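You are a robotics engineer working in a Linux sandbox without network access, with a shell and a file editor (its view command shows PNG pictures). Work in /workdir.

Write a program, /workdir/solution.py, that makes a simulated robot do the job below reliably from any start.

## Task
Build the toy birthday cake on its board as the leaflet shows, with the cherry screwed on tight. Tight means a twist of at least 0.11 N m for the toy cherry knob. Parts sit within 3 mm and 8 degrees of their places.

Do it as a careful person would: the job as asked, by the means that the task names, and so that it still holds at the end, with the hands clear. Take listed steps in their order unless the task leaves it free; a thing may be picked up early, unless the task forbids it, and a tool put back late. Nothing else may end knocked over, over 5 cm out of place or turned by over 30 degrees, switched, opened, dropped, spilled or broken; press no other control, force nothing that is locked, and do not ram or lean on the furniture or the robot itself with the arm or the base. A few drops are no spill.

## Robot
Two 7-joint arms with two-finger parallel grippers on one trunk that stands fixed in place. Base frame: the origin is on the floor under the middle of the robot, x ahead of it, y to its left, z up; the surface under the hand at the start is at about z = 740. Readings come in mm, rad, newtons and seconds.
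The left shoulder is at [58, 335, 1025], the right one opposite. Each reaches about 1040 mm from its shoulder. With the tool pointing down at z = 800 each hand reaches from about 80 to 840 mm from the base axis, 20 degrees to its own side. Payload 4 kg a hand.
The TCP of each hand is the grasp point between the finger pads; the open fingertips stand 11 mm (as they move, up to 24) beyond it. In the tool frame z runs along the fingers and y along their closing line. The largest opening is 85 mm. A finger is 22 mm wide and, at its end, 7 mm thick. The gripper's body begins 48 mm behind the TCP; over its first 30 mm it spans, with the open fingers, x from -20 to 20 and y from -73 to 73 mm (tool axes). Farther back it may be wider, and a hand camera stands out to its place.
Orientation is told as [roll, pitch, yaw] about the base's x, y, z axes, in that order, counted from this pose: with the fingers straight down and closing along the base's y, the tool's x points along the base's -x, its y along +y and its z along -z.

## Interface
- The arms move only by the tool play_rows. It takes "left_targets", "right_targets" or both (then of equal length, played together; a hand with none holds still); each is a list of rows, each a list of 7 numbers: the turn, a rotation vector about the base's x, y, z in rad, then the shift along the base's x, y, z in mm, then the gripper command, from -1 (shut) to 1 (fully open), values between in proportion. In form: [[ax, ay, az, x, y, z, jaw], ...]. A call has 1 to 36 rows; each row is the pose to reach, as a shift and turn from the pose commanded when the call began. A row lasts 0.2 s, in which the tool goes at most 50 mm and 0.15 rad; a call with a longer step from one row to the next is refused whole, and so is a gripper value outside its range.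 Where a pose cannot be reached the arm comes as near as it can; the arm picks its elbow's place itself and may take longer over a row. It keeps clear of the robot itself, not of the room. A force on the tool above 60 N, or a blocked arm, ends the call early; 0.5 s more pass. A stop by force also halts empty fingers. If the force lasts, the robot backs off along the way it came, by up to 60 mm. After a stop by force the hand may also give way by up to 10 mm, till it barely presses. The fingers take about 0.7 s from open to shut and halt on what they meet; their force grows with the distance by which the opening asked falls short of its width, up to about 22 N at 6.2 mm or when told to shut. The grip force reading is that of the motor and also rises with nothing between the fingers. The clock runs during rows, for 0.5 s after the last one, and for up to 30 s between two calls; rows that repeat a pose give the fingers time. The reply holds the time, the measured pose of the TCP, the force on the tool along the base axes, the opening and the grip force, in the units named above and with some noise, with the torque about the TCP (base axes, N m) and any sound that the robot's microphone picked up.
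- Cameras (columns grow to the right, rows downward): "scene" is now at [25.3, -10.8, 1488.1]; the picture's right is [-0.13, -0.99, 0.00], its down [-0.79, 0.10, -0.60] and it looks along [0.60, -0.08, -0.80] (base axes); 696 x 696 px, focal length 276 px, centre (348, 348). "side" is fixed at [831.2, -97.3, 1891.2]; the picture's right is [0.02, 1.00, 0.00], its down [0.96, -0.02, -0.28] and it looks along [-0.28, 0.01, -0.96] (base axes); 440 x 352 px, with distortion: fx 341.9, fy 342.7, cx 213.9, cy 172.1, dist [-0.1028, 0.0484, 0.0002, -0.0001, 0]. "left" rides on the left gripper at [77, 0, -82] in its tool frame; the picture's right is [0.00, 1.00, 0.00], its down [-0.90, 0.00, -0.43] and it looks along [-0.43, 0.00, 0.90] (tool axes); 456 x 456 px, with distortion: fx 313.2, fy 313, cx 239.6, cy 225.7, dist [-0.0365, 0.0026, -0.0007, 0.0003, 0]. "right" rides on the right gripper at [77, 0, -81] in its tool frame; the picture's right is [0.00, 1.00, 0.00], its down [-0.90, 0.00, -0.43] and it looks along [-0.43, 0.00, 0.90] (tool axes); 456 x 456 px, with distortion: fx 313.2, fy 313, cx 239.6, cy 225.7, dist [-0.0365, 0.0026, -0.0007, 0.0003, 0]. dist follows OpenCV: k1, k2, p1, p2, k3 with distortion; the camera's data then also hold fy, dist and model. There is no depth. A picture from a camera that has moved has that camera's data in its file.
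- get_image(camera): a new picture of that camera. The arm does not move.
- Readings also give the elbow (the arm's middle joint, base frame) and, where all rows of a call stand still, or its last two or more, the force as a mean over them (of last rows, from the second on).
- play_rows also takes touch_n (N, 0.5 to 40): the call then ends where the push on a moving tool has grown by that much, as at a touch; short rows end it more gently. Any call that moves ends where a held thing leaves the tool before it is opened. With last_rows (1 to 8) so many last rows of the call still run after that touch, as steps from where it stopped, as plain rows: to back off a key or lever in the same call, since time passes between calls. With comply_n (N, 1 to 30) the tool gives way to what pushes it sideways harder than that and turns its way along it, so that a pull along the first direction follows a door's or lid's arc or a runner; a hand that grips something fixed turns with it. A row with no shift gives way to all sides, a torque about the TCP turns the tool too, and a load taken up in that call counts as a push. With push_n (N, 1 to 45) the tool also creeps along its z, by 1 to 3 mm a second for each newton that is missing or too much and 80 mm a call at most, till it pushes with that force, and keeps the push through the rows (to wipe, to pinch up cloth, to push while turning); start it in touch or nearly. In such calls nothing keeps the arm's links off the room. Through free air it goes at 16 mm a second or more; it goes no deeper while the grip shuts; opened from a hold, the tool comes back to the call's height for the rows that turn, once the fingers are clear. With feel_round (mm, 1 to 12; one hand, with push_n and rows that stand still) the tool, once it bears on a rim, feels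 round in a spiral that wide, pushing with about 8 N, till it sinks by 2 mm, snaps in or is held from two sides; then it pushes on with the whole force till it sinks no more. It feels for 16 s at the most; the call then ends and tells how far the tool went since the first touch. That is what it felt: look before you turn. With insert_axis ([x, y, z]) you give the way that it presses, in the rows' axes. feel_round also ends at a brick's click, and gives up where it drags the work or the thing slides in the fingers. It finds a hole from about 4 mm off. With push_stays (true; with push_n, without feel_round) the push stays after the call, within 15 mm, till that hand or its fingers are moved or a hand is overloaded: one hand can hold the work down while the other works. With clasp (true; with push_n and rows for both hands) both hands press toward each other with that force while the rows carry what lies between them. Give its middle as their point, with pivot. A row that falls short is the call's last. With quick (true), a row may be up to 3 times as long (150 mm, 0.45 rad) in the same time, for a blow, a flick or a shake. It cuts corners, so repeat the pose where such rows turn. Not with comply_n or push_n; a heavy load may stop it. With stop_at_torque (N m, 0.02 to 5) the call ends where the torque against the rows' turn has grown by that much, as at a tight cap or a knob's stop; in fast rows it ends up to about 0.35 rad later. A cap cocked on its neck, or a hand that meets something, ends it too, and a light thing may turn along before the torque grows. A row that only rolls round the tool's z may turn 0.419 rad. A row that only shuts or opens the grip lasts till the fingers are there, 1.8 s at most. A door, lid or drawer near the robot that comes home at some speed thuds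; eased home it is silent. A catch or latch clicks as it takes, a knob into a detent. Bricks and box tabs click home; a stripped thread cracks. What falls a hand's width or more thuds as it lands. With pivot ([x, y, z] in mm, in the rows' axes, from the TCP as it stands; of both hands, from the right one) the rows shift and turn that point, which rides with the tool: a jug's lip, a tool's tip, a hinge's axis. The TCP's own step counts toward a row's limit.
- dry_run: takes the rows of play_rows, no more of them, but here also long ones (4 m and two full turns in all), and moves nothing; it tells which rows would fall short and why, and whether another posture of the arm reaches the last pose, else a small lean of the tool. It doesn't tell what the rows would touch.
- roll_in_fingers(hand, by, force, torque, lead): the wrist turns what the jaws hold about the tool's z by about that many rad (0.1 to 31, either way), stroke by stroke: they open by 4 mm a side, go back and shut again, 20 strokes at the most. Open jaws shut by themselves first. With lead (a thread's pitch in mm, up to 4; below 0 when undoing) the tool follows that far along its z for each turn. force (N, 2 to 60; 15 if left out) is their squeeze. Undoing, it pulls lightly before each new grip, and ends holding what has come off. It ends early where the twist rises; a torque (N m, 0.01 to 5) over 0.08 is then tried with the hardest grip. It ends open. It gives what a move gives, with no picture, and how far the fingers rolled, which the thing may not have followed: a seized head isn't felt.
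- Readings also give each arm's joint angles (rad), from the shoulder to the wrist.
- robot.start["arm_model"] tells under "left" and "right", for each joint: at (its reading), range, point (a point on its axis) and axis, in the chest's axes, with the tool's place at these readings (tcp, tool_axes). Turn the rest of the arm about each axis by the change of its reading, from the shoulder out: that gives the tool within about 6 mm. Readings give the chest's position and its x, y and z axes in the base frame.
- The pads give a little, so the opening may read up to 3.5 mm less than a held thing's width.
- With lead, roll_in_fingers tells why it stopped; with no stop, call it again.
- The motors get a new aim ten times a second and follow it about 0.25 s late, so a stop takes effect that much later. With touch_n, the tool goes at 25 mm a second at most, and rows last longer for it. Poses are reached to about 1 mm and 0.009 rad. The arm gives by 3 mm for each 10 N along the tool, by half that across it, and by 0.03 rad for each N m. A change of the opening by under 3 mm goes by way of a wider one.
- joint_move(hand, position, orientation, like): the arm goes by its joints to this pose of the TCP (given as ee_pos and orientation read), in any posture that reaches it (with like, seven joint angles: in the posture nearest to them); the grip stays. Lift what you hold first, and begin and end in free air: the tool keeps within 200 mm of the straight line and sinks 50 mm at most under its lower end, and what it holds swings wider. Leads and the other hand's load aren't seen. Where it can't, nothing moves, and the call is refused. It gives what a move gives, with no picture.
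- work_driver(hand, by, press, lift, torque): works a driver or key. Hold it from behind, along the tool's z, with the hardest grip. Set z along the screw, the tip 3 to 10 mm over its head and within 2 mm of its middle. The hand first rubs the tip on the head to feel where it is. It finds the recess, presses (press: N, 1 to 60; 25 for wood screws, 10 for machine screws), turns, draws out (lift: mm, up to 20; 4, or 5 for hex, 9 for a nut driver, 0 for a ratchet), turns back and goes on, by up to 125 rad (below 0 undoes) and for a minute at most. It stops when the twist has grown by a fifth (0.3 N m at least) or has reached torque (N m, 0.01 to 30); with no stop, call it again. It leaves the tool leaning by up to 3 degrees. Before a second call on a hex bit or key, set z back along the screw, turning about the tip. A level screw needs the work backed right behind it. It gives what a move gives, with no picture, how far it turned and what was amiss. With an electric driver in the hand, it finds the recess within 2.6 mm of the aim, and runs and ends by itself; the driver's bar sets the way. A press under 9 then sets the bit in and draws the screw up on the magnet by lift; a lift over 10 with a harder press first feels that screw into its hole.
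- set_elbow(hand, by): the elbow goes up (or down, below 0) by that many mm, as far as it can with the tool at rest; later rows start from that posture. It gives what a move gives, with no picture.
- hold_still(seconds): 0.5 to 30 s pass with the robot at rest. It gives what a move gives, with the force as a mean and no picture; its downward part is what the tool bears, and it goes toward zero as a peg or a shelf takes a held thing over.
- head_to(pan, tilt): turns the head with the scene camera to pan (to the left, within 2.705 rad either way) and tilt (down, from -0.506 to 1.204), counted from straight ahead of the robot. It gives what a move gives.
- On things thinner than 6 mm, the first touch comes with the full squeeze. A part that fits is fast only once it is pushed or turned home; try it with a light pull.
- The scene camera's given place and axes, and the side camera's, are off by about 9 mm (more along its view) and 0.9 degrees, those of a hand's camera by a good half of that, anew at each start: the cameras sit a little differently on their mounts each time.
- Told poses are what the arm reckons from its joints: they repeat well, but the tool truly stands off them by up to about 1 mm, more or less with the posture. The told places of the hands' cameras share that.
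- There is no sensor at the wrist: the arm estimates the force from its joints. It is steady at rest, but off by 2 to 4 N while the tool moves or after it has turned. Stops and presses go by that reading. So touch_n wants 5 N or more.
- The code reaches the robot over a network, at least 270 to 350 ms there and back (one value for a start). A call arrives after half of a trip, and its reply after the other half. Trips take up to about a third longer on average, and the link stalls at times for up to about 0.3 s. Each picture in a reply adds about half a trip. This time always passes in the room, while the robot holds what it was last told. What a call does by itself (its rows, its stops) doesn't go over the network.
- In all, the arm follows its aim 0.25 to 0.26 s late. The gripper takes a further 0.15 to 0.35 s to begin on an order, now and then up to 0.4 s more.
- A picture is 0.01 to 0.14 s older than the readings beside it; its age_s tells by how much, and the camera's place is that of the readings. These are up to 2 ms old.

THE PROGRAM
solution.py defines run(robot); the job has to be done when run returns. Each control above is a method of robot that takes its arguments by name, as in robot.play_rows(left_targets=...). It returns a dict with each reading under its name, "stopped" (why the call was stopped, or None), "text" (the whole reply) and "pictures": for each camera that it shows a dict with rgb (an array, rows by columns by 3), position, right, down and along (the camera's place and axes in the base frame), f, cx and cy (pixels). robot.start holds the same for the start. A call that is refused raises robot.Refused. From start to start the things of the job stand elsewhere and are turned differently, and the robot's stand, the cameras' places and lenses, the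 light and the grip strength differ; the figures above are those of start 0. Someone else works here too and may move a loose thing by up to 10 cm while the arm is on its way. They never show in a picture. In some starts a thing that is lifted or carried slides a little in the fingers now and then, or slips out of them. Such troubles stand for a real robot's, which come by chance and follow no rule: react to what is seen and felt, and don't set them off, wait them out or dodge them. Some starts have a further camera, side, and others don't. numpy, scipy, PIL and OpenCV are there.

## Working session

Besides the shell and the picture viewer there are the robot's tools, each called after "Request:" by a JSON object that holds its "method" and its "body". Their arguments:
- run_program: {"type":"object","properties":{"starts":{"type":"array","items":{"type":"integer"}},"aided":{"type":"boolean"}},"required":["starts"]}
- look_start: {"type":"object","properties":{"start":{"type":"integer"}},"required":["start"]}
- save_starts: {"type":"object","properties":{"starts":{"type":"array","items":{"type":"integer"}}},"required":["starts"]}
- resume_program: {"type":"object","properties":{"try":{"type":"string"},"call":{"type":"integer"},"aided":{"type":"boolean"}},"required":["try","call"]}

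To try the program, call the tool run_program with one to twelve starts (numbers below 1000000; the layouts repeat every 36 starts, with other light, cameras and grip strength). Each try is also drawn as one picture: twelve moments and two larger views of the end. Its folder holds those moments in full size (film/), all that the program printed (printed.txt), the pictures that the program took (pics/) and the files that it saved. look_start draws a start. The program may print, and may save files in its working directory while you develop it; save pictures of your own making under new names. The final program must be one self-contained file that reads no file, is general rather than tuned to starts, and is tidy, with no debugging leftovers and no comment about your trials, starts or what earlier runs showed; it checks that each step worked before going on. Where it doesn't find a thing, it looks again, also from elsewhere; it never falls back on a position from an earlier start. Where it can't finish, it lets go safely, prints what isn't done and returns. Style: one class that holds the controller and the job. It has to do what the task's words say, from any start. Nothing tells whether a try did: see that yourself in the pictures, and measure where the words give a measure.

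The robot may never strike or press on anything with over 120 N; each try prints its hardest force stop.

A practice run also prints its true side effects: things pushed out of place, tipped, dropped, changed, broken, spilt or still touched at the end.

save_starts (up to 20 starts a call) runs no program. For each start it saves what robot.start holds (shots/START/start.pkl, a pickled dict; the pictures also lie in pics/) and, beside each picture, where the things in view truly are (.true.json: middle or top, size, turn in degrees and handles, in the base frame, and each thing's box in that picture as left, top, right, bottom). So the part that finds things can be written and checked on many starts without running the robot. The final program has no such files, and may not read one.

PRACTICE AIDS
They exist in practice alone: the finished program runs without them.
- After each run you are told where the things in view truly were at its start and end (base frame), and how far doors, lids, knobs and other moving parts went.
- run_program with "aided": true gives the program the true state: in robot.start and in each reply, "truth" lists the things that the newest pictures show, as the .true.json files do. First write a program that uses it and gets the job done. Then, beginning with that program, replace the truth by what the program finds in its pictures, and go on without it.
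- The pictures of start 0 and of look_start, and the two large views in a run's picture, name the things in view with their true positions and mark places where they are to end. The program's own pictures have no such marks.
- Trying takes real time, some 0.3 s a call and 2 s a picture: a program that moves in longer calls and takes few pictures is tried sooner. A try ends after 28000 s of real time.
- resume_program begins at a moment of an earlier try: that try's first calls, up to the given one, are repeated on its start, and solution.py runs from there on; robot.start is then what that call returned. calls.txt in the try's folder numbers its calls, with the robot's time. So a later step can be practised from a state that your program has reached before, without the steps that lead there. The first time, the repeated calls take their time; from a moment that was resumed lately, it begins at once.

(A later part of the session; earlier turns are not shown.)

View /workdir/v/m0.png

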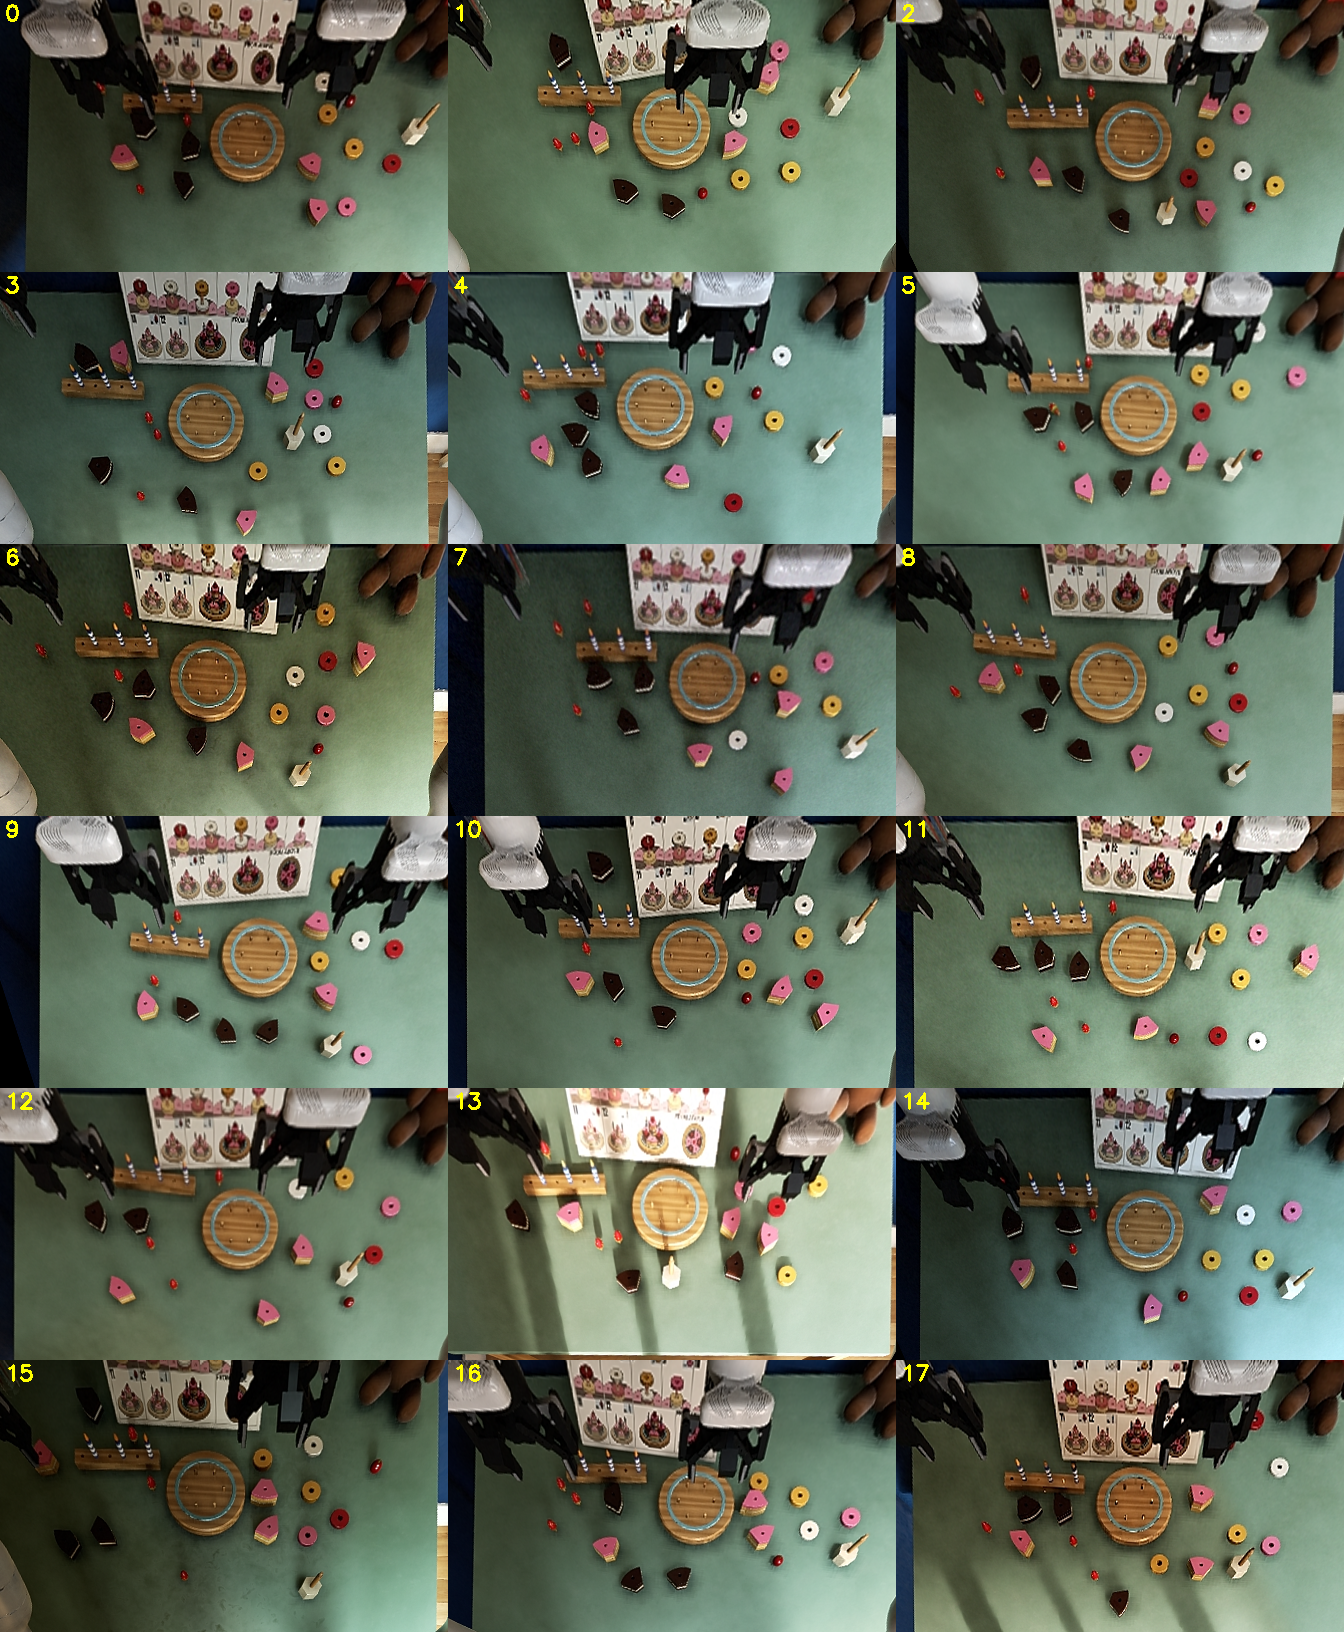

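View /workdir/v/m1.png

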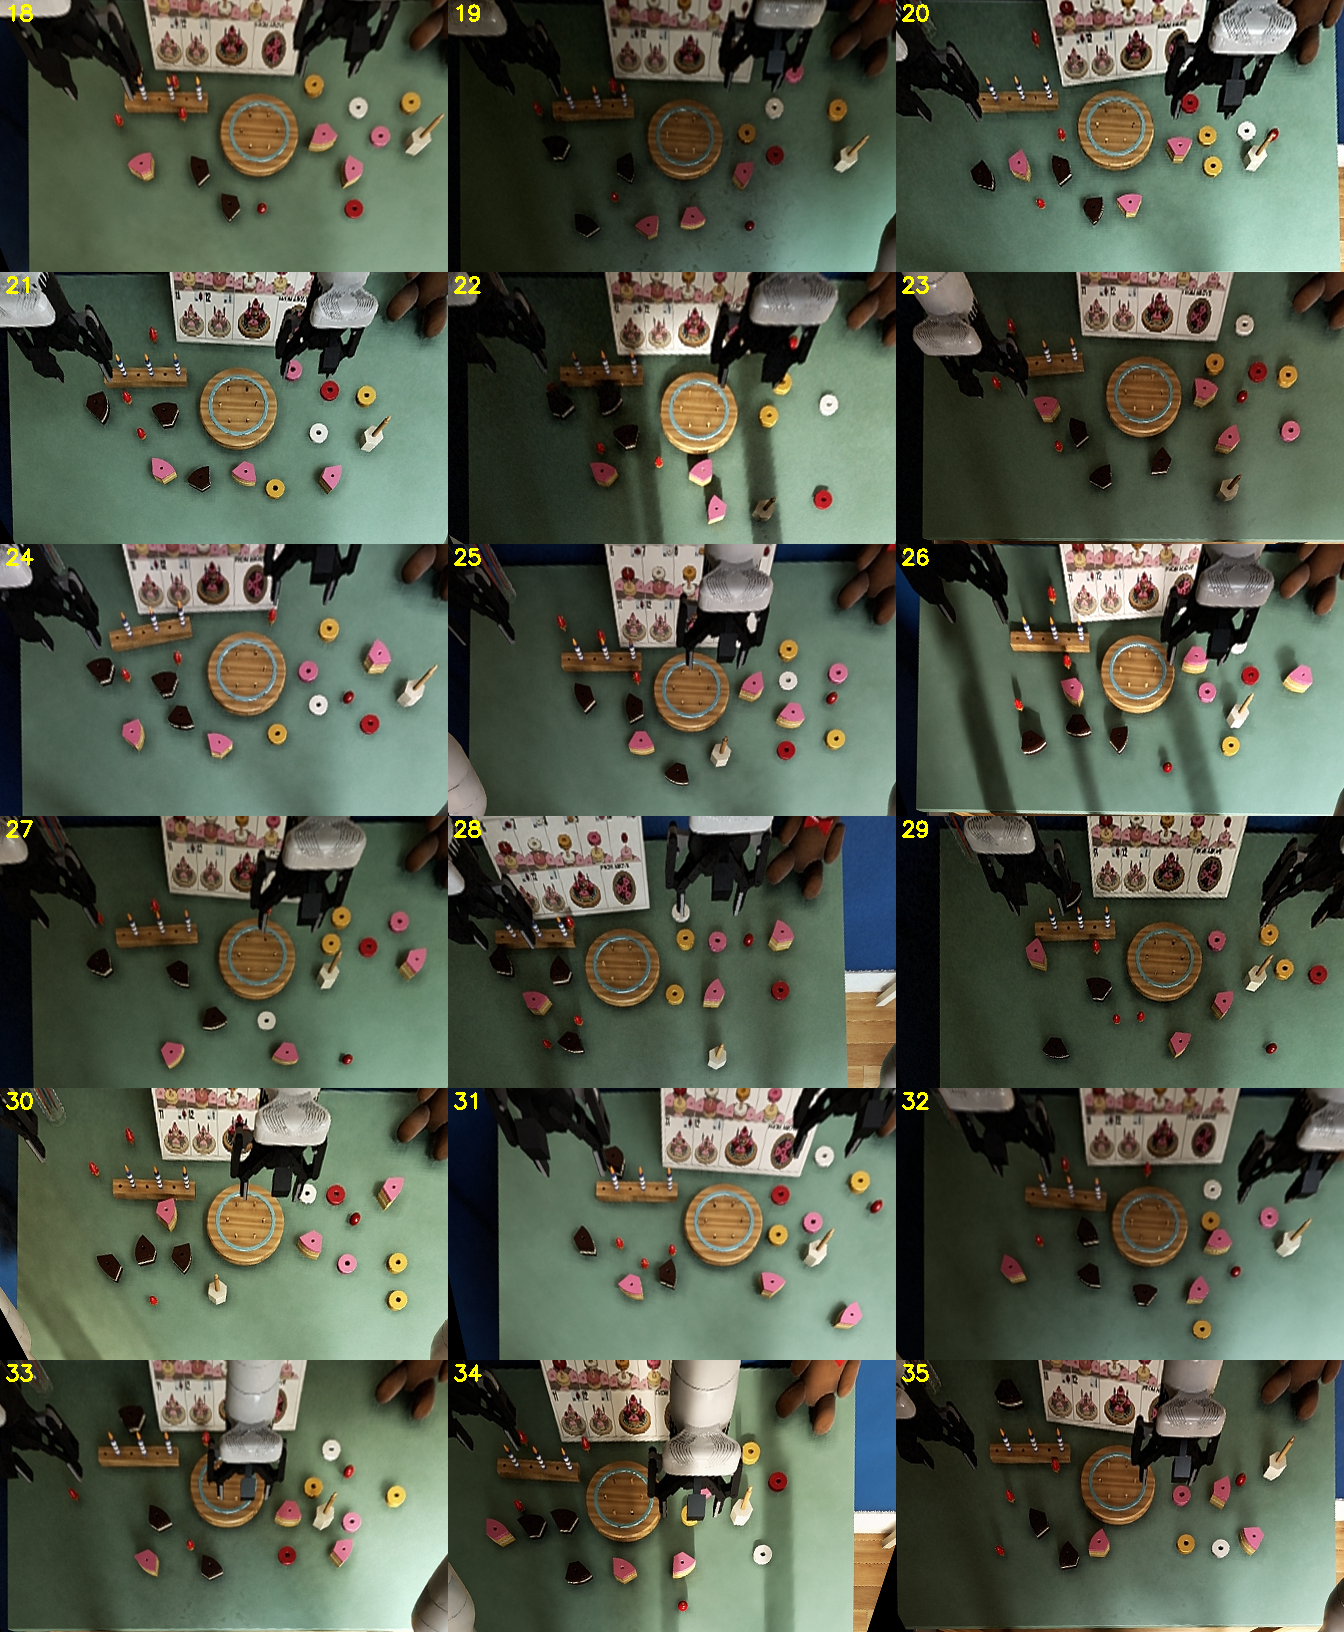

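```bash
cd /workdir; cat > base.py <<'E'
import numpy as np, cv2, pickle, json
from scipy.spatial.transform import Rotation as Rot
R0=np.diag([-1.,1,-1])
def Rz(a): return Rot.from_rotvec([0,0,a]).as_matrix()
def Ry(a): return Rot.from_rotvec([0,a,0]).as_matrix()
def Rx(a): return Rot.from_rotvec([a,0,0]).as_matrix()
class B:
    def __init__(s,robot):
        s.r=robot; s.last=robot.start; s.p={}; s.R={}; s.j={}
        for h in('left','right'):
            s.sync(h); s.j[h]=1. if s.last[h+'_finger_force']<3 else -1.
    def sync(s,h):
        s.p[h]=np.array(s.last[h+'_ee_pos'],float); s.R[h]=Rot.from_euler('xyz',s.last[h+'_orientation']).as_matrix()@R0
    def show(s,h,tag=''):
        l=s.last
        print(tag,l['clock'],l[h+'_ee_pos'],l[h+'_orientation'],'F',l[h+'_ft_force'],'T',l[h+'_ft_torque'],'gap',l[h+'_finger_gap'],l[h+'_finger_force'],l['stopped'],flush=True)
    def go(s,h,p=None,R=None,j=None,step=40,hold=0,**kw):
        p=s.p[h] if p is None else np.array(p,float); R=s.R[h] if R is None else R
        if j is not None: s.j[h]=j
        while True:
            d=p-s.p[h]; w=Rot.from_matrix(R@s.R[h].T).as_rotvec()
            n=int(max(1,np.ceil(np.linalg.norm(d)/step),np.ceil(np.linalg.norm(w)/.14)))
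            m=min(n,36-hold)
            rows=[[*(w*k/n),*(d*k/n),s.j[h]] for k in range(1,m+1)]
            rows+=[rows[-1]]*hold
            s.last=s.r.play_rows(**{h+'_targets':[[float(x) for x in r] for r in rows]},**kw)
            s.p[h]=s.p[h]+d*m/n; s.R[h]=Rot.from_rotvec(w*m/n).as_matrix()@s.R[h]
            if s.last['stopped'] or kw: s.sync(h); break
            if m==n: break
        s.show(h)
        return s.last
    def look(s,h,target,dist,yaw,pitch):
        R=Rz(yaw)@Ry(-pitch)@R0
        al=R@np.array([-.4294,0,.9031]); c=np.array(target)-al*dist
        s.go(h,c-R@np.array([77,0,-82.]),R,hold=1)
        return s.r.get_image(camera=h)
E
cat base.py > solution.py; cat >> solution.py <<'E'
def run(robot):
    b=B(robot)
    b.go('left',[420,450,1070])
    print(b.last['text'],list(b.last['pictures']), [k for k in b.last])
    r=b.look('right',[860,0,850],330,0,0.5)
    print(r['text'],list(r['pictures']))
    for z,x in((900,890),(830,850),(790,825)):
        for y in(-130,-40,50,140):
            b.look('right',[x,y,z],175,0,0.55)
    b.go('right',[450,-450,1070],R0)
    r=robot.get_image(camera='scene')
    print(r.get('truth'))
E
python3 - <<'E'
import pickle,numpy as np,cv2
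d=pickle.load(open('/workdir/shots/0/start.pkl','rb'))['pictures']
def ray(p,u,v):
    K=np.array([[p['f'],0,p['cx']],[0,p.get('fy',p['f']),p['cy']],[0,0,1]])
    x,y=cv2.undistortPoints(np.array([[[u,v]]],float),K,np.array(p.get('dist',[0]*5),float))[0,0]
    r=p['along']+x*p['right']+y*p['down'];return p['position'],r/np.linalg.norm(r)
def tri(*rs):
    A=sum(np.eye(3)-np.outer(r,r) for o,r in rs);b=sum((np.eye(3)-np.outer(r,r))@o for o,r in rs);return np.linalg.solve(A,b)
for a,b in(((258,309),(300,262)),((366,303),(195,261)),((245,222),(306,324)),((365,218),(186,322))):
    print(tri(ray(d['scene'],*a),ray(d['side'],*b)))
E
```

```text
[810.25624309 207.19992044 742.95880494]
[ 797.01624211 -170.98751991  739.71937504]
[962.92311075 171.45355217 995.92833002]
[ 951.40858356 -180.90241761  995.08396441]
```

```bash
cd /workdir; sed -i 's/((900,890),(830,850),(790,825))/((925,914),(855,872),(800,838))/; s/for y in(-130,-40,50,140)/for y in(-110,5,120)/; s/175,0,0.55/160,0,0.55/' solution.py
```

```text
(no output)
```

Request:
{"method": "run_program", "body": {"starts": [0], "aided": true}}

```text
start 0: the program ran to its end; ended at 35 s after 23 calls; force stops 0; side effects: none; picture: runs/003_start0/film.png
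truly, at the start (base frame, mm): chocolate toy slice middle [489.0, 141.0, 758.0], turned 114.0 degrees; pink toy slice middle [411.0, -269.0, 758.0], turned 111.0 degrees; chocolate toy slice middle [664.0, 273.0, 758.0], turned -12.0 degrees; pink toy slice middle [550.0, -247.0, 758.0], turned 143.0 degrees; chocolate toy slice middle [603.0, 122.0, 758.0], turned 75.0 degrees; pink toy slice middle [570.0, 329.0, 758.0], turned -172.0 degrees; six-sided toy cake core middle [659.0, -561.0, 793.0], turned -180.0 degrees; toy sponge disc middle [613.0, -382.0, 747.0], turned -70.0 degrees; toy jam disc middle [570.0, -504.0, 744.0], turned 135.0 degrees; toy cream disc middle [822.0, -287.0, 744.0], turned 179.0 degrees; toy sponge disc middle [719.0, -300.0, 747.0], turned 15.0 degrees; toy icing disc middle [432.0, -365.0, 746.0], turned -148.0 degrees; toy berry middle [682.0, 134.0, 761.0], turned 109.0 degrees; toy candle middle [746.0, 274.0, 783.0], turned -89.0 degrees; toy berry middle [468.0, 275.0, 761.0], turned 0.0 degrees; toy candle middle [747.0, 194.0, 783.0], turned -89.0 degrees
truly, at the end (base frame, mm): chocolate toy slice middle [489.0, 141.0, 758.0], turned 114.0 degrees; pink toy slice middle [411.0, -269.0, 758.0], turned 111.0 degrees; chocolate toy slice middle [664.0, 273.0, 758.0], turned -12.0 degrees; pink toy slice middle [550.0, -247.0, 758.0], turned 143.0 degrees; chocolate toy slice middle [603.0, 122.0, 758.0], turned 75.0 degrees; pink toy slice middle [570.0, 329.0, 758.0], turned -172.0 degrees; six-sided toy cake core middle [659.0, -561.0, 793.0], turned -180.0 degrees; toy sponge disc middle [613.0, -382.0, 747.0], turned -70.0 degrees; toy jam disc middle [570.0, -504.0, 744.0], turned 135.0 degrees; toy cream disc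 middle [822.0, -287.0, 744.0], turned 179.0 degrees; toy sponge disc middle [719.0, -300.0, 747.0], turned 15.0 degrees; toy icing disc middle [432.0, -365.0, 746.0], turned -148.0 degrees; toy berry middle [682.0, 134.0, 761.0], turned 109.0 degrees; toy candle middle [746.0, 274.0, 783.0], turned -89.0 degrees; toy berry middle [468.0, 275.0, 761.0], turned 0.0 degrees; toy candle middle [747.0, 194.0, 783.0], turned -89.0 degrees
-0.002] F [0.5, -0.3, -0.5] T [-0.06, -0.05, -0.14] gap 85.2 0.0 None
 34.4 [445.8, -661.4, 1068.6] [0.005, -0.021, -0.003] F [1.5, -0.5, 1.0] T [0.04, 0.13, -0.11] gap 85.2 0.0 None
[{'name': 'chocolate toy slice', 'centre': [489.0, 141.0, 758.0], 'size': [50.0, 75.0, 36.0], 'yaw': 114.0, 'tilt': 0, 'foot_top_z': [740.0, 776.0]}, {'name': 'pink toy slice', 'centre': [411.0, -269.0, 758.0], 'size': [50.0, 75.0, 36.0], 'yaw': 111.0, 'tilt': 0, 'foot_top_z': [740.0, 776.0]}, {'name': 'chocolate toy slice', 'centre': [664.0, 273.0, 758.0], 'size': [50.0, 75.0, 36.0], 'yaw': -12.0, 'tilt': 0, 'foot_top_z': [740.0, 776.0]}, {'name': 'pink toy slice', 'centre': [550.0, -247.0, 758.0], 'size': [50.0, 75.0, 36.0], 'yaw': 143.0, 'tilt': 0, 'foot_top_z': [740.0, 776.0]}, {'name': 'chocolate toy slice', 'centre': [603.0, 122.0, 758.0], 'size': [50.0, 75.0, 36.0], 'yaw': 75.0, 'tilt': 0, 'foot_top_z': [740.0, 776.0]}, {'name': 'pink toy slice', 'centre': [570.0, 329.0, 758.0], 'size': [50.0, 75.0, 36.0], 'yaw': -172.0, 'tilt': 0, 'foot_top_z': [740.0, 776.0]}, {'name': 'six-sided toy cake core', 'centre': [659.0, -561.0, 793.0], 'size': [50.0, 58.0, 106.0], 'yaw': -180.0, 'tilt': 0, 'foot_top_z': [740.0, 846.0]}, {'name': 'toy sponge disc', 'centre': [613.0, -382.0, 747.0], 'size': [56.0, 56.0, 14.0], 'yaw': -70.0, 'tilt': 0, 'foot_top_z': [740.0, 754.0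]}, {'name': 'toy jam disc', 'centre': [570.0, -504.0, 744.0], 'size': [56.0, 56.0, 9.0], 'yaw': 135.0, 'tilt': 0, 'foot_top_z': [740.0, 749.0]}, {'name': 'toy cream disc', 'centre': [822.0, -287.0, 744.0], 'size': [56.0, 56.0, 9.0], 'yaw': 179.0, 'tilt': 0, 'foot_top_z': [740.0, 749.0]}, {'name': 'toy sponge disc', 'centre': [719.0, -300.0, 747.0], 'size': [56.0, 56.0, 14.0], 'yaw': 15.0, 'tilt': 0, 'foot_top_z': [740.0, 754.0]}, {'name': 'toy icing disc', 'centre': [432.0, -365.0, 746.0], 'size': [56.0, 56.0, 12.0], 'yaw': -148.0, 'tilt': 0, 'foot_top_z': [740.0, 752.0]}, {'name': 'toy berry', 'centre': [682.0, 134.0, 761.0], 'size': [22.0, 22.0, 42.0], 'yaw': 109.0, 'tilt': 0, 'foot_top_z': [740.0, 782.0]}, {'name': 'toy candle', 'centre': [746.0, 274.0, 783.0], 'size': [13.0, 13.0, 74.0], 'yaw': -89.0, 'tilt': 0, 'foot_top_z': [746.0, 820.0]}, {'name': 'toy berry', 'centre': [468.0, 275.0, 761.0], 'size': [22.0, 22.0, 42.0], 'yaw': 0.0, 'tilt': 0, 'foot_top_z': [740.0, 782.0]}, {'name': 'toy candle', 'centre': [747.0, 194.0, 783.0], 'size': [13.0, 13.0, 74.0], 'yaw': -89.0, 'tilt': 0, 'foot_top_z': [746.0, 820.0]}]
```

```bash
cd /workdir; cut -c1-400 runs/003_start0/printed.txt | head -70; ls runs/003_start0 runs/003_start0/pics; head -5 runs/003_start0/calls.txt | cut -c1-200
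```

```text
 2.1 [420.2, 450.0, 1069.6] [-0.005, -0.001, 0.0] F [-0.1, -2.3, -0.6] T [0.44, 0.05, 0.18] gap 85.2 0.1 None
clock: 2.1
left_ee_pos: [420.2, 450.0, 1069.6]
left_orientation: [-0.005, -0.001, 0.0]
left_ft_force: [-0.1, -2.3, -0.6]
left_ft_torque: [0.44, 0.05, 0.18]
left_finger_gap: 85.2
left_finger_force: 0.1
left_joint angles: [-1.25, 0.59, -1.552, 1.567, 0.586, 1.56, 2.84]
left_elbow: [121.0, 551.0, 1378.1]
right_ee_pos: [434.2, -150.0, 1078.0]
right_orientation: [0.0, 0.002, 0.0]
right_ft_force: [1.2, 0.0, 1.1]
right_ft_torque: [0.01, 0.11, -0.01]
right_finger_gap: 85.2
right_finger_force: 0.1
right_joint angles: [-0.073, 0.332, -0.733, 1.445, 0.22, 1.45, 2.482]
right_elbow: [191.9, -347.0, 1424.1]
left joints allow a turn about the tool's z of: [0.698, -6.283]
chest position: [-0.0, -0.1, 1024.8]
chest axes: [[1.0, 0.0001, 0.0], [-0.0001, 1.0, 0.0], [0.0, 0.0, 1.0]]
head pan, tilt: [-0.133, 0.922] [] ['stopped', 'text', 'clock', 'left_ee_pos', 'left_orientation', 'left_ft_force', 'left_ft_torque', 'left_finger_gap', 'left_finger_force', 'left_joint angles', 'left_elbow', 'right_ee_pos', 'right_orientation', 'right_ft_force', 'right_ft_torque', 'right_finger_gap', 'right_finger_force', 'right_joint angles', 'right_elbow', "left joints allow a turn about the to
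 4.8 [699.7, -0.2, 1008.4] [0.0, -0.503, 0.0] F [1.3, -0.7, 1.8] T [0.0, 0.38, -0.28] gap 85.2 0.0 None
taken ['right']
 8.7 [888.1, -109.8, 983.1] [0.0, -0.553, 0.0] F [0.5, 0.1, 1.9] T [0.05, 0.04, -0.19] gap 85.2 0.1 None
 10.7 [886.7, -101.2, 982.3] [0.002, -0.557, -0.002] F [1.9, -1.0, 1.5] T [0.13, 0.16, -0.25] gap 85.2 0.1 None
 12.4 [885.7, -91.2, 981.8] [0.004, -0.564, 0.0] F [2.4, -0.6, -0.5] T [0.11, 0.12, -0.29] gap 85.2 0.1 None
 16.6 [843.3, -321.9, 911.2] [0.002, -0.562, -0.002] F [2.1, -0.8, 0.5] T [0.12, 0.28, 0.0] gap 85.2 0.1 None
 18.9 [843.2, -206.6, 911.3] [0.002, -0.562, -0.002] F [0.8, -1.0, 0.7] T [0.26, 0.15, -0.13] gap 85.2 0.0 None
 21.9 [843.0, -91.7, 911.8] [0.002, -0.562, -0.002] F [0.2, -2.0, 0.2] T [0.24, -0.04, 0.07] gap 85.2 0.1 None
 24.8 [809.1, -322.5, 857.5] [0.004, -0.562, -0.002] F [1.1, -2.8, -0.1] T [0.3, 0.08, -0.13] gap 85.2 0.0 None
 27.0 [808.9, -206.9, 856.8] [0.002, -0.562, -0.002] F [0.2, 1.1, -0.2] T [-0.06, -0.1, -0.41] gap 85.2 0.0 None
 29.1 [808.8, -92.1, 856.2] [0.002, -0.562, -0.002] F [0.5, -0.3, -0.5] T [-0.06, -0.05, -0.14] gap 85.2 0.0 None
 34.4 [445.8, -661.4, 1068.6] [0.005, -0.021, -0.003] F [1.5, -0.5, 1.0] T [0.04, 0.13, -0.11] gap 85.2 0.0 None
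[{'name': 'chocolate toy slice', 'centre': [489.0, 141.0, 758.0], 'size': [50.0, 75.0, 36.0], 'yaw': 114.0, 'tilt': 0, 'foot_top_z': [740.0, 776.0]}, {'name': 'pink toy slice', 'centre': [411.0, -269.0, 758.0], 'size': [50.0, 75.0, 36.0], 'yaw': 111.0, 'tilt': 0, 'foot_top_z': [740.0, 776.0]}, {'name': 'chocolate toy slice', 'centre': [664.0, 273.0, 758.0], 'size': [50.0, 75.0, 36.0], 'yaw': -12.0
runs/003_start0:
calls.txt
film
film.png
pics
printed.txt
solution.py

runs/003_start0/pics:
000_left.json
000_left.png
000_right.json
000_right.png
000_scene.json
000_scene.png
000_side.json
000_side.png
003_right.json
003_right.png
006_right.json
006_right.png
009_right.json
009_right.png
011_right.json
011_right.png
014_right.json
014_right.png
016_right.json
016_right.png
019_right.json
019_right.png
021_right.json
021_right.png
024_right.json
024_right.png
026_right.json
026_right.png
029_scene.json
029_scene.png
1 2.1 s play_rows
2 4.8 s play_rows
3 5.1 s get_image
4 8.7 s play_rows
5 9.0 s get_image
```

View /workdir/runs/003_start0/film.png

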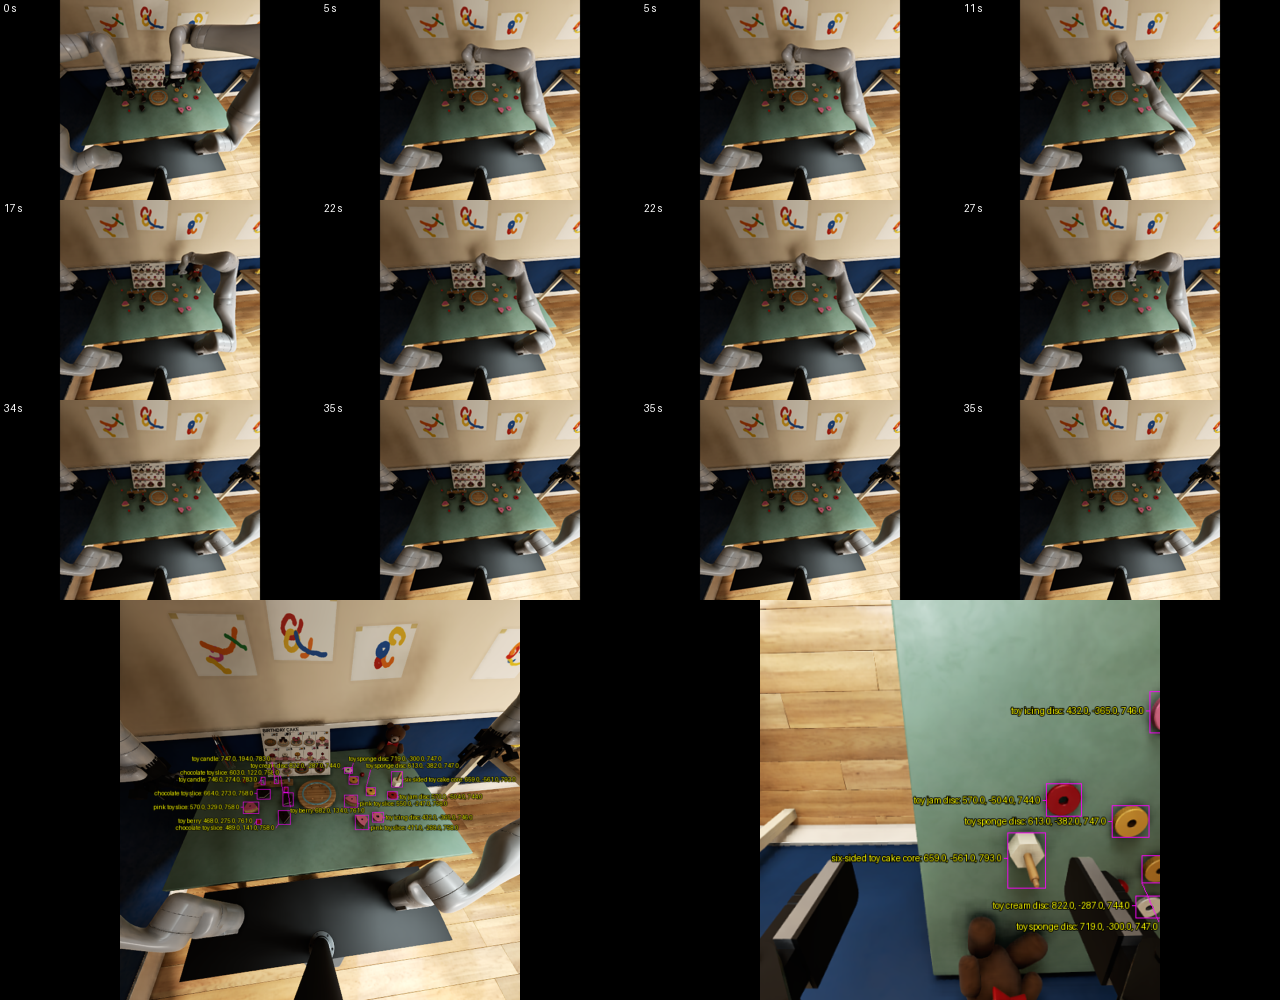

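```bash
cd /workdir; python3 -c "
import cv2,numpy as np
f=lambda n:cv2.resize(cv2.imread('runs/003_start0/pics/%03d_right.png'%n)[::-1,::-1],None,fx=1.6,fy=1.6,interpolation=cv2.INTER_CUBIC)
cv2.imwrite('v/a.png',np.vstack([np.hstack([f(3),f(11)]),np.hstack([f(19),f(26)])]))"
```

```text
(no output)
```

View /workdir/v/a.png

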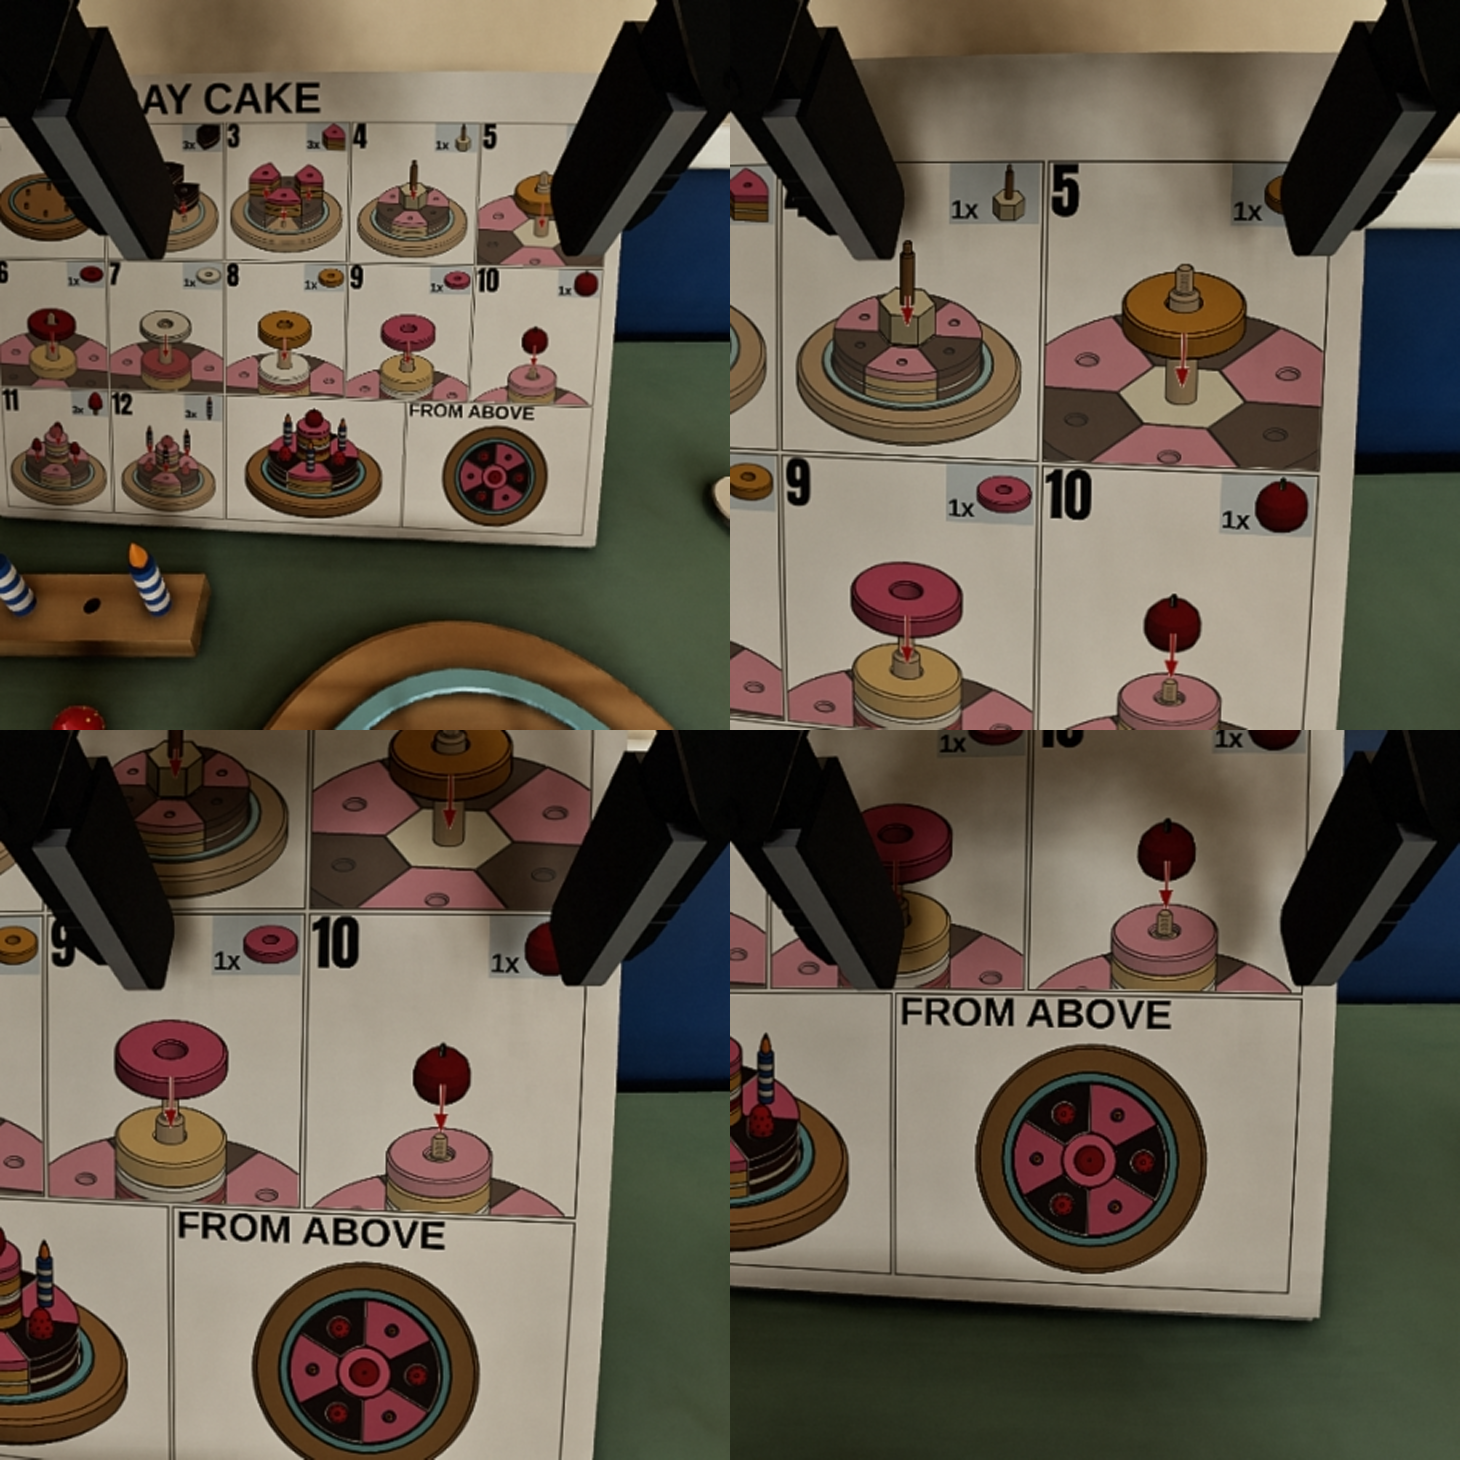

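```bash
cd /workdir; cat > base.py <<'E'
import numpy as np, cv2, pickle, json, time
from scipy.spatial.transform import Rotation as Rot
R0=np.diag([-1.,1,-1]); D=np.pi/180
SH={'left':np.array([58,335,1025.]),'right':np.array([58,-335,1025.])}
def Rz(a): return Rot.from_rotvec([0,0,a]).as_matrix()
def Ry(a): return Rot.from_rotvec([0,a,0]).as_matrix()
def RR(yaw,tilt): return Rz(yaw)@Ry(-tilt)@R0
class B:
    def __init__(s,robot):
        s.r=robot; s.last=robot.start; s.j={}
        for h in('left','right'):
            s.j[h]=s.last[h+'_finger_gap']/42.6-1 if s.last[h+'_finger_force']<3 else -1.
            s.j[h]=min(1,s.j[h])
    def pose(s,h):
        return np.array(s.last[h+'_ee_pos'],float),Rot.from_euler('xyz',s.last[h+'_orientation']).as_matrix()@R0
    def yt(s,h):
        p,R=s.pose(h); yaw=np.arctan2(-R[0,1],R[1,1]); z=Rz(-yaw)@R[:,2]
        return yaw,np.arctan2(z[0],-z[2])
    def unwrap(s,h,p,yaw,tilt):
        w=p-309.5*RR(yaw,tilt)[:,2]-SH[h]; az=np.arctan2(w[1],w[0])+(-15*D if h=='left' else 15*D)
        return az+(yaw-az)%(2*np.pi),np.linalg.norm(w),(yaw-az)%(2*np.pi)
    def show(s,h,tag=''):
        l=s.last
        print(tag,l['clock'],l[h+'_ee_pos'],l[h+'_orientation'],'F',l[h+'_ft_force'],'T',l[h+'_ft_torque'],'gap',l[h+'_finger_gap'],l[h+'_finger_force'],l['stopped'] or '',flush=True)
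        for x in l['text'].split('\n'):
            if not x.startswith(('left_','right_','clock','chest','head','left joints','right joints')): print('    >>',x)
    def go(s,h,p=None,yaw=None,tilt=None,j=None,step=40,hold=0,quiet=False,**kw):
        p0,_=s.pose(h); y0,t0=s.yt(h)
        p=p0 if p is None else np.array(p,float); yaw=y0 if yaw is None else yaw; tilt=t0 if tilt is None else tilt
        if j is not None: s.j[h]=j
        y0=s.unwrap(h,p0,y0,t0)[0]; y1=s.unwrap(h,p,yaw,tilt)[0]
        n=int(max(1,np.ceil(np.linalg.norm(p-p0)/step),np.ceil(np.hypot(y1-y0,tilt-t0)/.135)))
        path=[(p0+(p-p0)*k/n,RR(y0+(y1-y0)*k/n,t0+(tilt-t0)*k/n)) for k in range(1,n+1)]
        path+=[path[-1]]*hold
        m=36 if abs(y1-y0)<3 else 21
        while path:
            pc,Rc=s.pose(h)
            rows=[[float(x) for x in [*Rot.from_matrix(R@Rc.T).as_rotvec(),*(q-pc),s.j[h]]] for q,R in path[:m]]; path=path[m:]
            s.last=s.r.play_rows(**{h+'_targets':rows},**kw)
            if s.last['stopped']: break
        pc,Rc=s.pose(h)
        if not quiet: s.show(h,'err %s %s'%(np.round(pc-p,1),np.round(Rot.from_matrix(Rc@RR(yaw,tilt).T).as_rotvec()/D,1)))
        return s.last
    def look(s,h,target,dist,yaw,tilt):
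        R=RR(yaw,tilt)
        al=R@np.array([-.4294,0,.9031]); c=np.array(target)-al*dist; p=c-R@np.array([77,0,-82.])
        _,reach,phi=s.unwrap(h,p,yaw,tilt)
        if reach>722 or not 20*D<phi<335*D: print('skip',round(reach),round(phi/D)); return
        s.go(h,p,yaw,tilt,hold=1)
        print('     phi',round(phi/D),round(reach),s.last[h+'_joint angles'],s.last[h+'_elbow'])
        return s.r.get_image(camera=h)
E
cat base.py > solution.py; cat >> solution.py <<'E'
def run(robot):
    b=B(robot)
    b.go('left',[420,450,1000])
    for tg,dist in(([608,-72,760],230),([550,-247,760],175),([432,-365,750],175)):
        for yaw,tilt in((-30,25),(-30,0),(-90,0),(-160,-20),(-160,10),(-230,0),(-290,20)):
            b.look('right',tg,dist,yaw*D,tilt*D)
    b.go('right',[550,-450,900],-30*D,0)
    for yaw,tilt in((-45,35),(-45,0),(-100,10),(-190,-15),(-250,10),(-320,30)):
        b.look('right',[659,-561,810],195,yaw*D,tilt*D)
    b.go('right',[600,-400,900],-30*D,0)
    for yaw,tilt in((-30,35),(-30,10),(-100,0),(-190,-25),(-250,0),(-320,30)):
        b.look('right',[738,-370,755],165,yaw*D,tilt*D)
    b.go('right',[420,-450,1000],-30*D,0)
    for j in(0.5,0,-0.5,-1):
        b.go('right',j=j); robot.get_image(camera='right')
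    for tg,dist in(([608,-72,760],230),([489,141,760],175),([468,275,760],165),([747,194,795],170)):
        b.go('left',b.pose('left')[0]*[1,1,0]+[0,0,900])
        for yaw,tilt in((20,35),(20,0),(90,0),(160,-25),(230,0),(290,30)):
            b.look('left',tg,dist,yaw*D,tilt*D)
    b.go('left',[420,450,1000],30*D,0)
    for j in(0.5,0,-0.5,-1):
        b.go('left',j=j); robot.get_image(camera='left')
    r=robot.get_image(camera='scene')
E
```

```text
(no output)
```

Request:
{"method": "run_program", "body": {"starts": [0]}}

```text
start 0: the program ran to its end; ended at 283 s after 149 calls; force stops 0; side effects: none; picture: runs/004_start0/film.png
truly, at the start (base frame, mm): chocolate toy slice middle [489.0, 141.0, 758.0], turned 114.0 degrees; pink toy slice middle [411.0, -269.0, 758.0], turned 111.0 degrees; chocolate toy slice middle [664.0, 273.0, 758.0], turned -12.0 degrees; pink toy slice middle [550.0, -247.0, 758.0], turned 143.0 degrees; chocolate toy slice middle [603.0, 122.0, 758.0], turned 75.0 degrees; pink toy slice middle [570.0, 329.0, 758.0], turned -172.0 degrees; six-sided toy cake core middle [659.0, -561.0, 793.0], turned -180.0 degrees; toy sponge disc middle [613.0, -382.0, 747.0], turned -70.0 degrees; toy jam disc middle [570.0, -504.0, 744.0], turned 135.0 degrees; toy cream disc middle [822.0, -287.0, 744.0], turned 179.0 degrees; toy sponge disc middle [719.0, -300.0, 747.0], turned 15.0 degrees; toy icing disc middle [432.0, -365.0, 746.0], turned -148.0 degrees; toy berry middle [682.0, 134.0, 761.0], turned 109.0 degrees; toy candle middle [746.0, 274.0, 783.0], turned -89.0 degrees; toy berry middle [468.0, 275.0, 761.0], turned 0.0 degrees; toy candle middle [747.0, 194.0, 783.0], turned -89.0 degrees
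truly, at the end (base frame, mm): chocolate toy slice middle [489.0, 141.0, 758.0], turned 114.0 degrees; pink toy slice middle [411.0, -269.0, 758.0], turned 111.0 degrees; chocolate toy slice middle [664.0, 273.0, 758.0], turned -12.0 degrees; pink toy slice middle [550.0, -247.0, 758.0], turned 143.0 degrees; chocolate toy slice middle [603.0, 122.0, 758.0], turned 75.0 degrees; pink toy slice middle [570.0, 329.0, 758.0], turned -172.0 degrees; six-sided toy cake core middle [659.0, -561.0, 793.0], turned -180.0 degrees; toy sponge disc middle [613.0, -382.0, 747.0], turned -70.0 degrees; toy jam disc middle [570.0, -504.0, 744.0], turned 135.0 degrees; toy cream disc middle [822.0, -287.0, 744.0], turned 179.0 degrees; toy sponge disc middle [719.0, -300.0, 747.0], turned 15.0 degrees; toy icing disc middle [432.0, -365.0, 746.0], turned -148.0 degrees; toy berry middle [682.0, 134.0, 761.0], turned 109.0 degrees; toy candle middle [746.0, 274.0, 783.0], turned -89.0 degrees; toy berry middle [468.0, 275.0, 761.0], turned 0.0 degrees; toy candle middle [747.0, 194.0, 783.0], turned -89.0 degrees
.169] [240.8, 351.9, 1404.2]
err [-0.5 -0.6 -0.2] [-0.3 -0.  -0.1] 236.0 [463.5, 269.7, 826.8] [0.004, -0.004, -2.271] F [1.7, -3.0, 0.8] T [0.3, 1.13, 0.29] gap 85.2 0.1 
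     phi 254 426 [0.321, 0.545, 0.25, 1.957, -0.216, 0.665, -0.806] [269.8, 266.0, 1383.9]
err [-0.1  0.4  0.2] [-0.1  0.1  0. ] 239.3 [458.3, 301.9, 821.3] [-0.003, -0.524, -1.22] F [1.5, -2.3, -0.1] T [0.17, 0.69, 0.24] gap 85.2 0.1 
     phi 287 371 [-0.255, 0.588, 0.105, 2.124, -1.005, 0.709, -0.705] [284.9, 393.9, 1374.8]
err [ 0.3  0.  -0.5] [ 0.1  0.  -0. ] 241.3 [458.6, 301.9, 899.5] [0.0, -0.522, -1.222] F [0.4, -2.4, -0.5] T [0.11, 0.6, 0.17] gap 85.2 0.1 
err [-0.8 -0.5 -1.3] [-0.3 -0.1 -0. ] 250.2 [710.7, 180.6, 854.6] [-0.007, -0.611, 0.353] F [-0.4, 0.6, 0.4] T [-0.12, 0.08, -0.12] gap 85.2 0.1 
     phi 59 539 [0.274, 0.801, -0.225, 1.531, 1.103, 0.63, 1.532] [351.9, 254.0, 1319.0]
skip 723 46
err [0.4 0.4 1.3] [-0.4  0.4 -0.1] 254.0 [747.4, 198.4, 867.8] [0.007, 0.007, 1.569] F [-0.3, -2.4, 1.3] T [0.21, 0.58, 0.1] gap 85.2 0.1 
     phi 116 719 [0.117, 1.194, -0.382, 0.426, 0.347, 1.555, 1.302] [447.9, 290.1, 1181.8]
err [-0.1 -0.2 -0.5] [0.3 0.2 0.1] 257.5 [715.1, 205.4, 857.6] [-0.003, 0.431, 2.793] F [2.2, -4.1, 0.9] T [0.56, 1.15, 0.5] gap 85.2 0.0 
     phi 184 553 [0.037, 0.773, -0.194, 1.459, 0.117, 0.496, 0.108] [352.7, 325.0, 1326.9]
err [-0.5 -0.3 -0.5] [ 0.2 -0.2 -0.1] 261.1 [743.9, 190.6, 866.0] [0.0, 0.005, -2.271] F [0.7, -3.9, 0.0] T [0.53, 0.94, 0.22] gap 85.2 0.1 
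     phi 257 717 [0.241, 1.145, 0.18, 0.501, -0.159, 1.501, -1.025] [434.0, 243.9, 1197.9]
err [ 0.  -0.   0.9] [-0.2 -0.1 -0. ] 264.6 [736.0, 224.3, 859.8] [0.0, -0.527, -1.222] F [1.0, -3.0, 0.3] T [0.2, 0.59, 0.16] gap 85.2 0.0 
     phi 302 634 [-0.054, 0.953, 0.03, 1.082, -0.625, 1.042, -1.543] [402.0, 353.9, 1268.0]
err [ 0.  -0.4  0.3] [-0.1  0.1 -0.1] 274.2 [420.0, 449.6, 1000.3] [0.0, 0.002, 0.522] F [0.6, -1.3, 0.4] T [0.22, 0.26, 0.07] gap 85.2 0.0 
err [0.2 0.5 0.1] [-0.   0.   0.1] 275.7 [420.2, 450.1, 1000.4] [0.0, 0.003, 0.524] F [0.3, -1.7, 0.1] T [0.28, 0.23, 0.11] gap 64.3 0.1 
err [-0.1  0.   0. ] [-0.  0.  0.] 277.7 [420.1, 450.1, 1000.4] [0.0, 0.003, 0.524] F [-0.2, -1.1, 0.1] T [0.19, 0.17, 0.08] gap 42.4 0.0 
err [0.1 0.  0. ] [-0.  0.  0.] 279.6 [420.2, 450.1, 1000.4] [0.0, 0.003, 0.524] F [-0.1, -1.2, 0.2] T [0.24, 0.21, 0.08] gap 21.2 0.0 
err [0. 0. 0.] [-0.  0.  0.] 281.8 [420.2, 450.1, 1000.4] [0.0, 0.003, 0.524] F [0.4, -1.5, 0.6] T [0.22, 0.29, 0.1] gap 0.0 17.1
```

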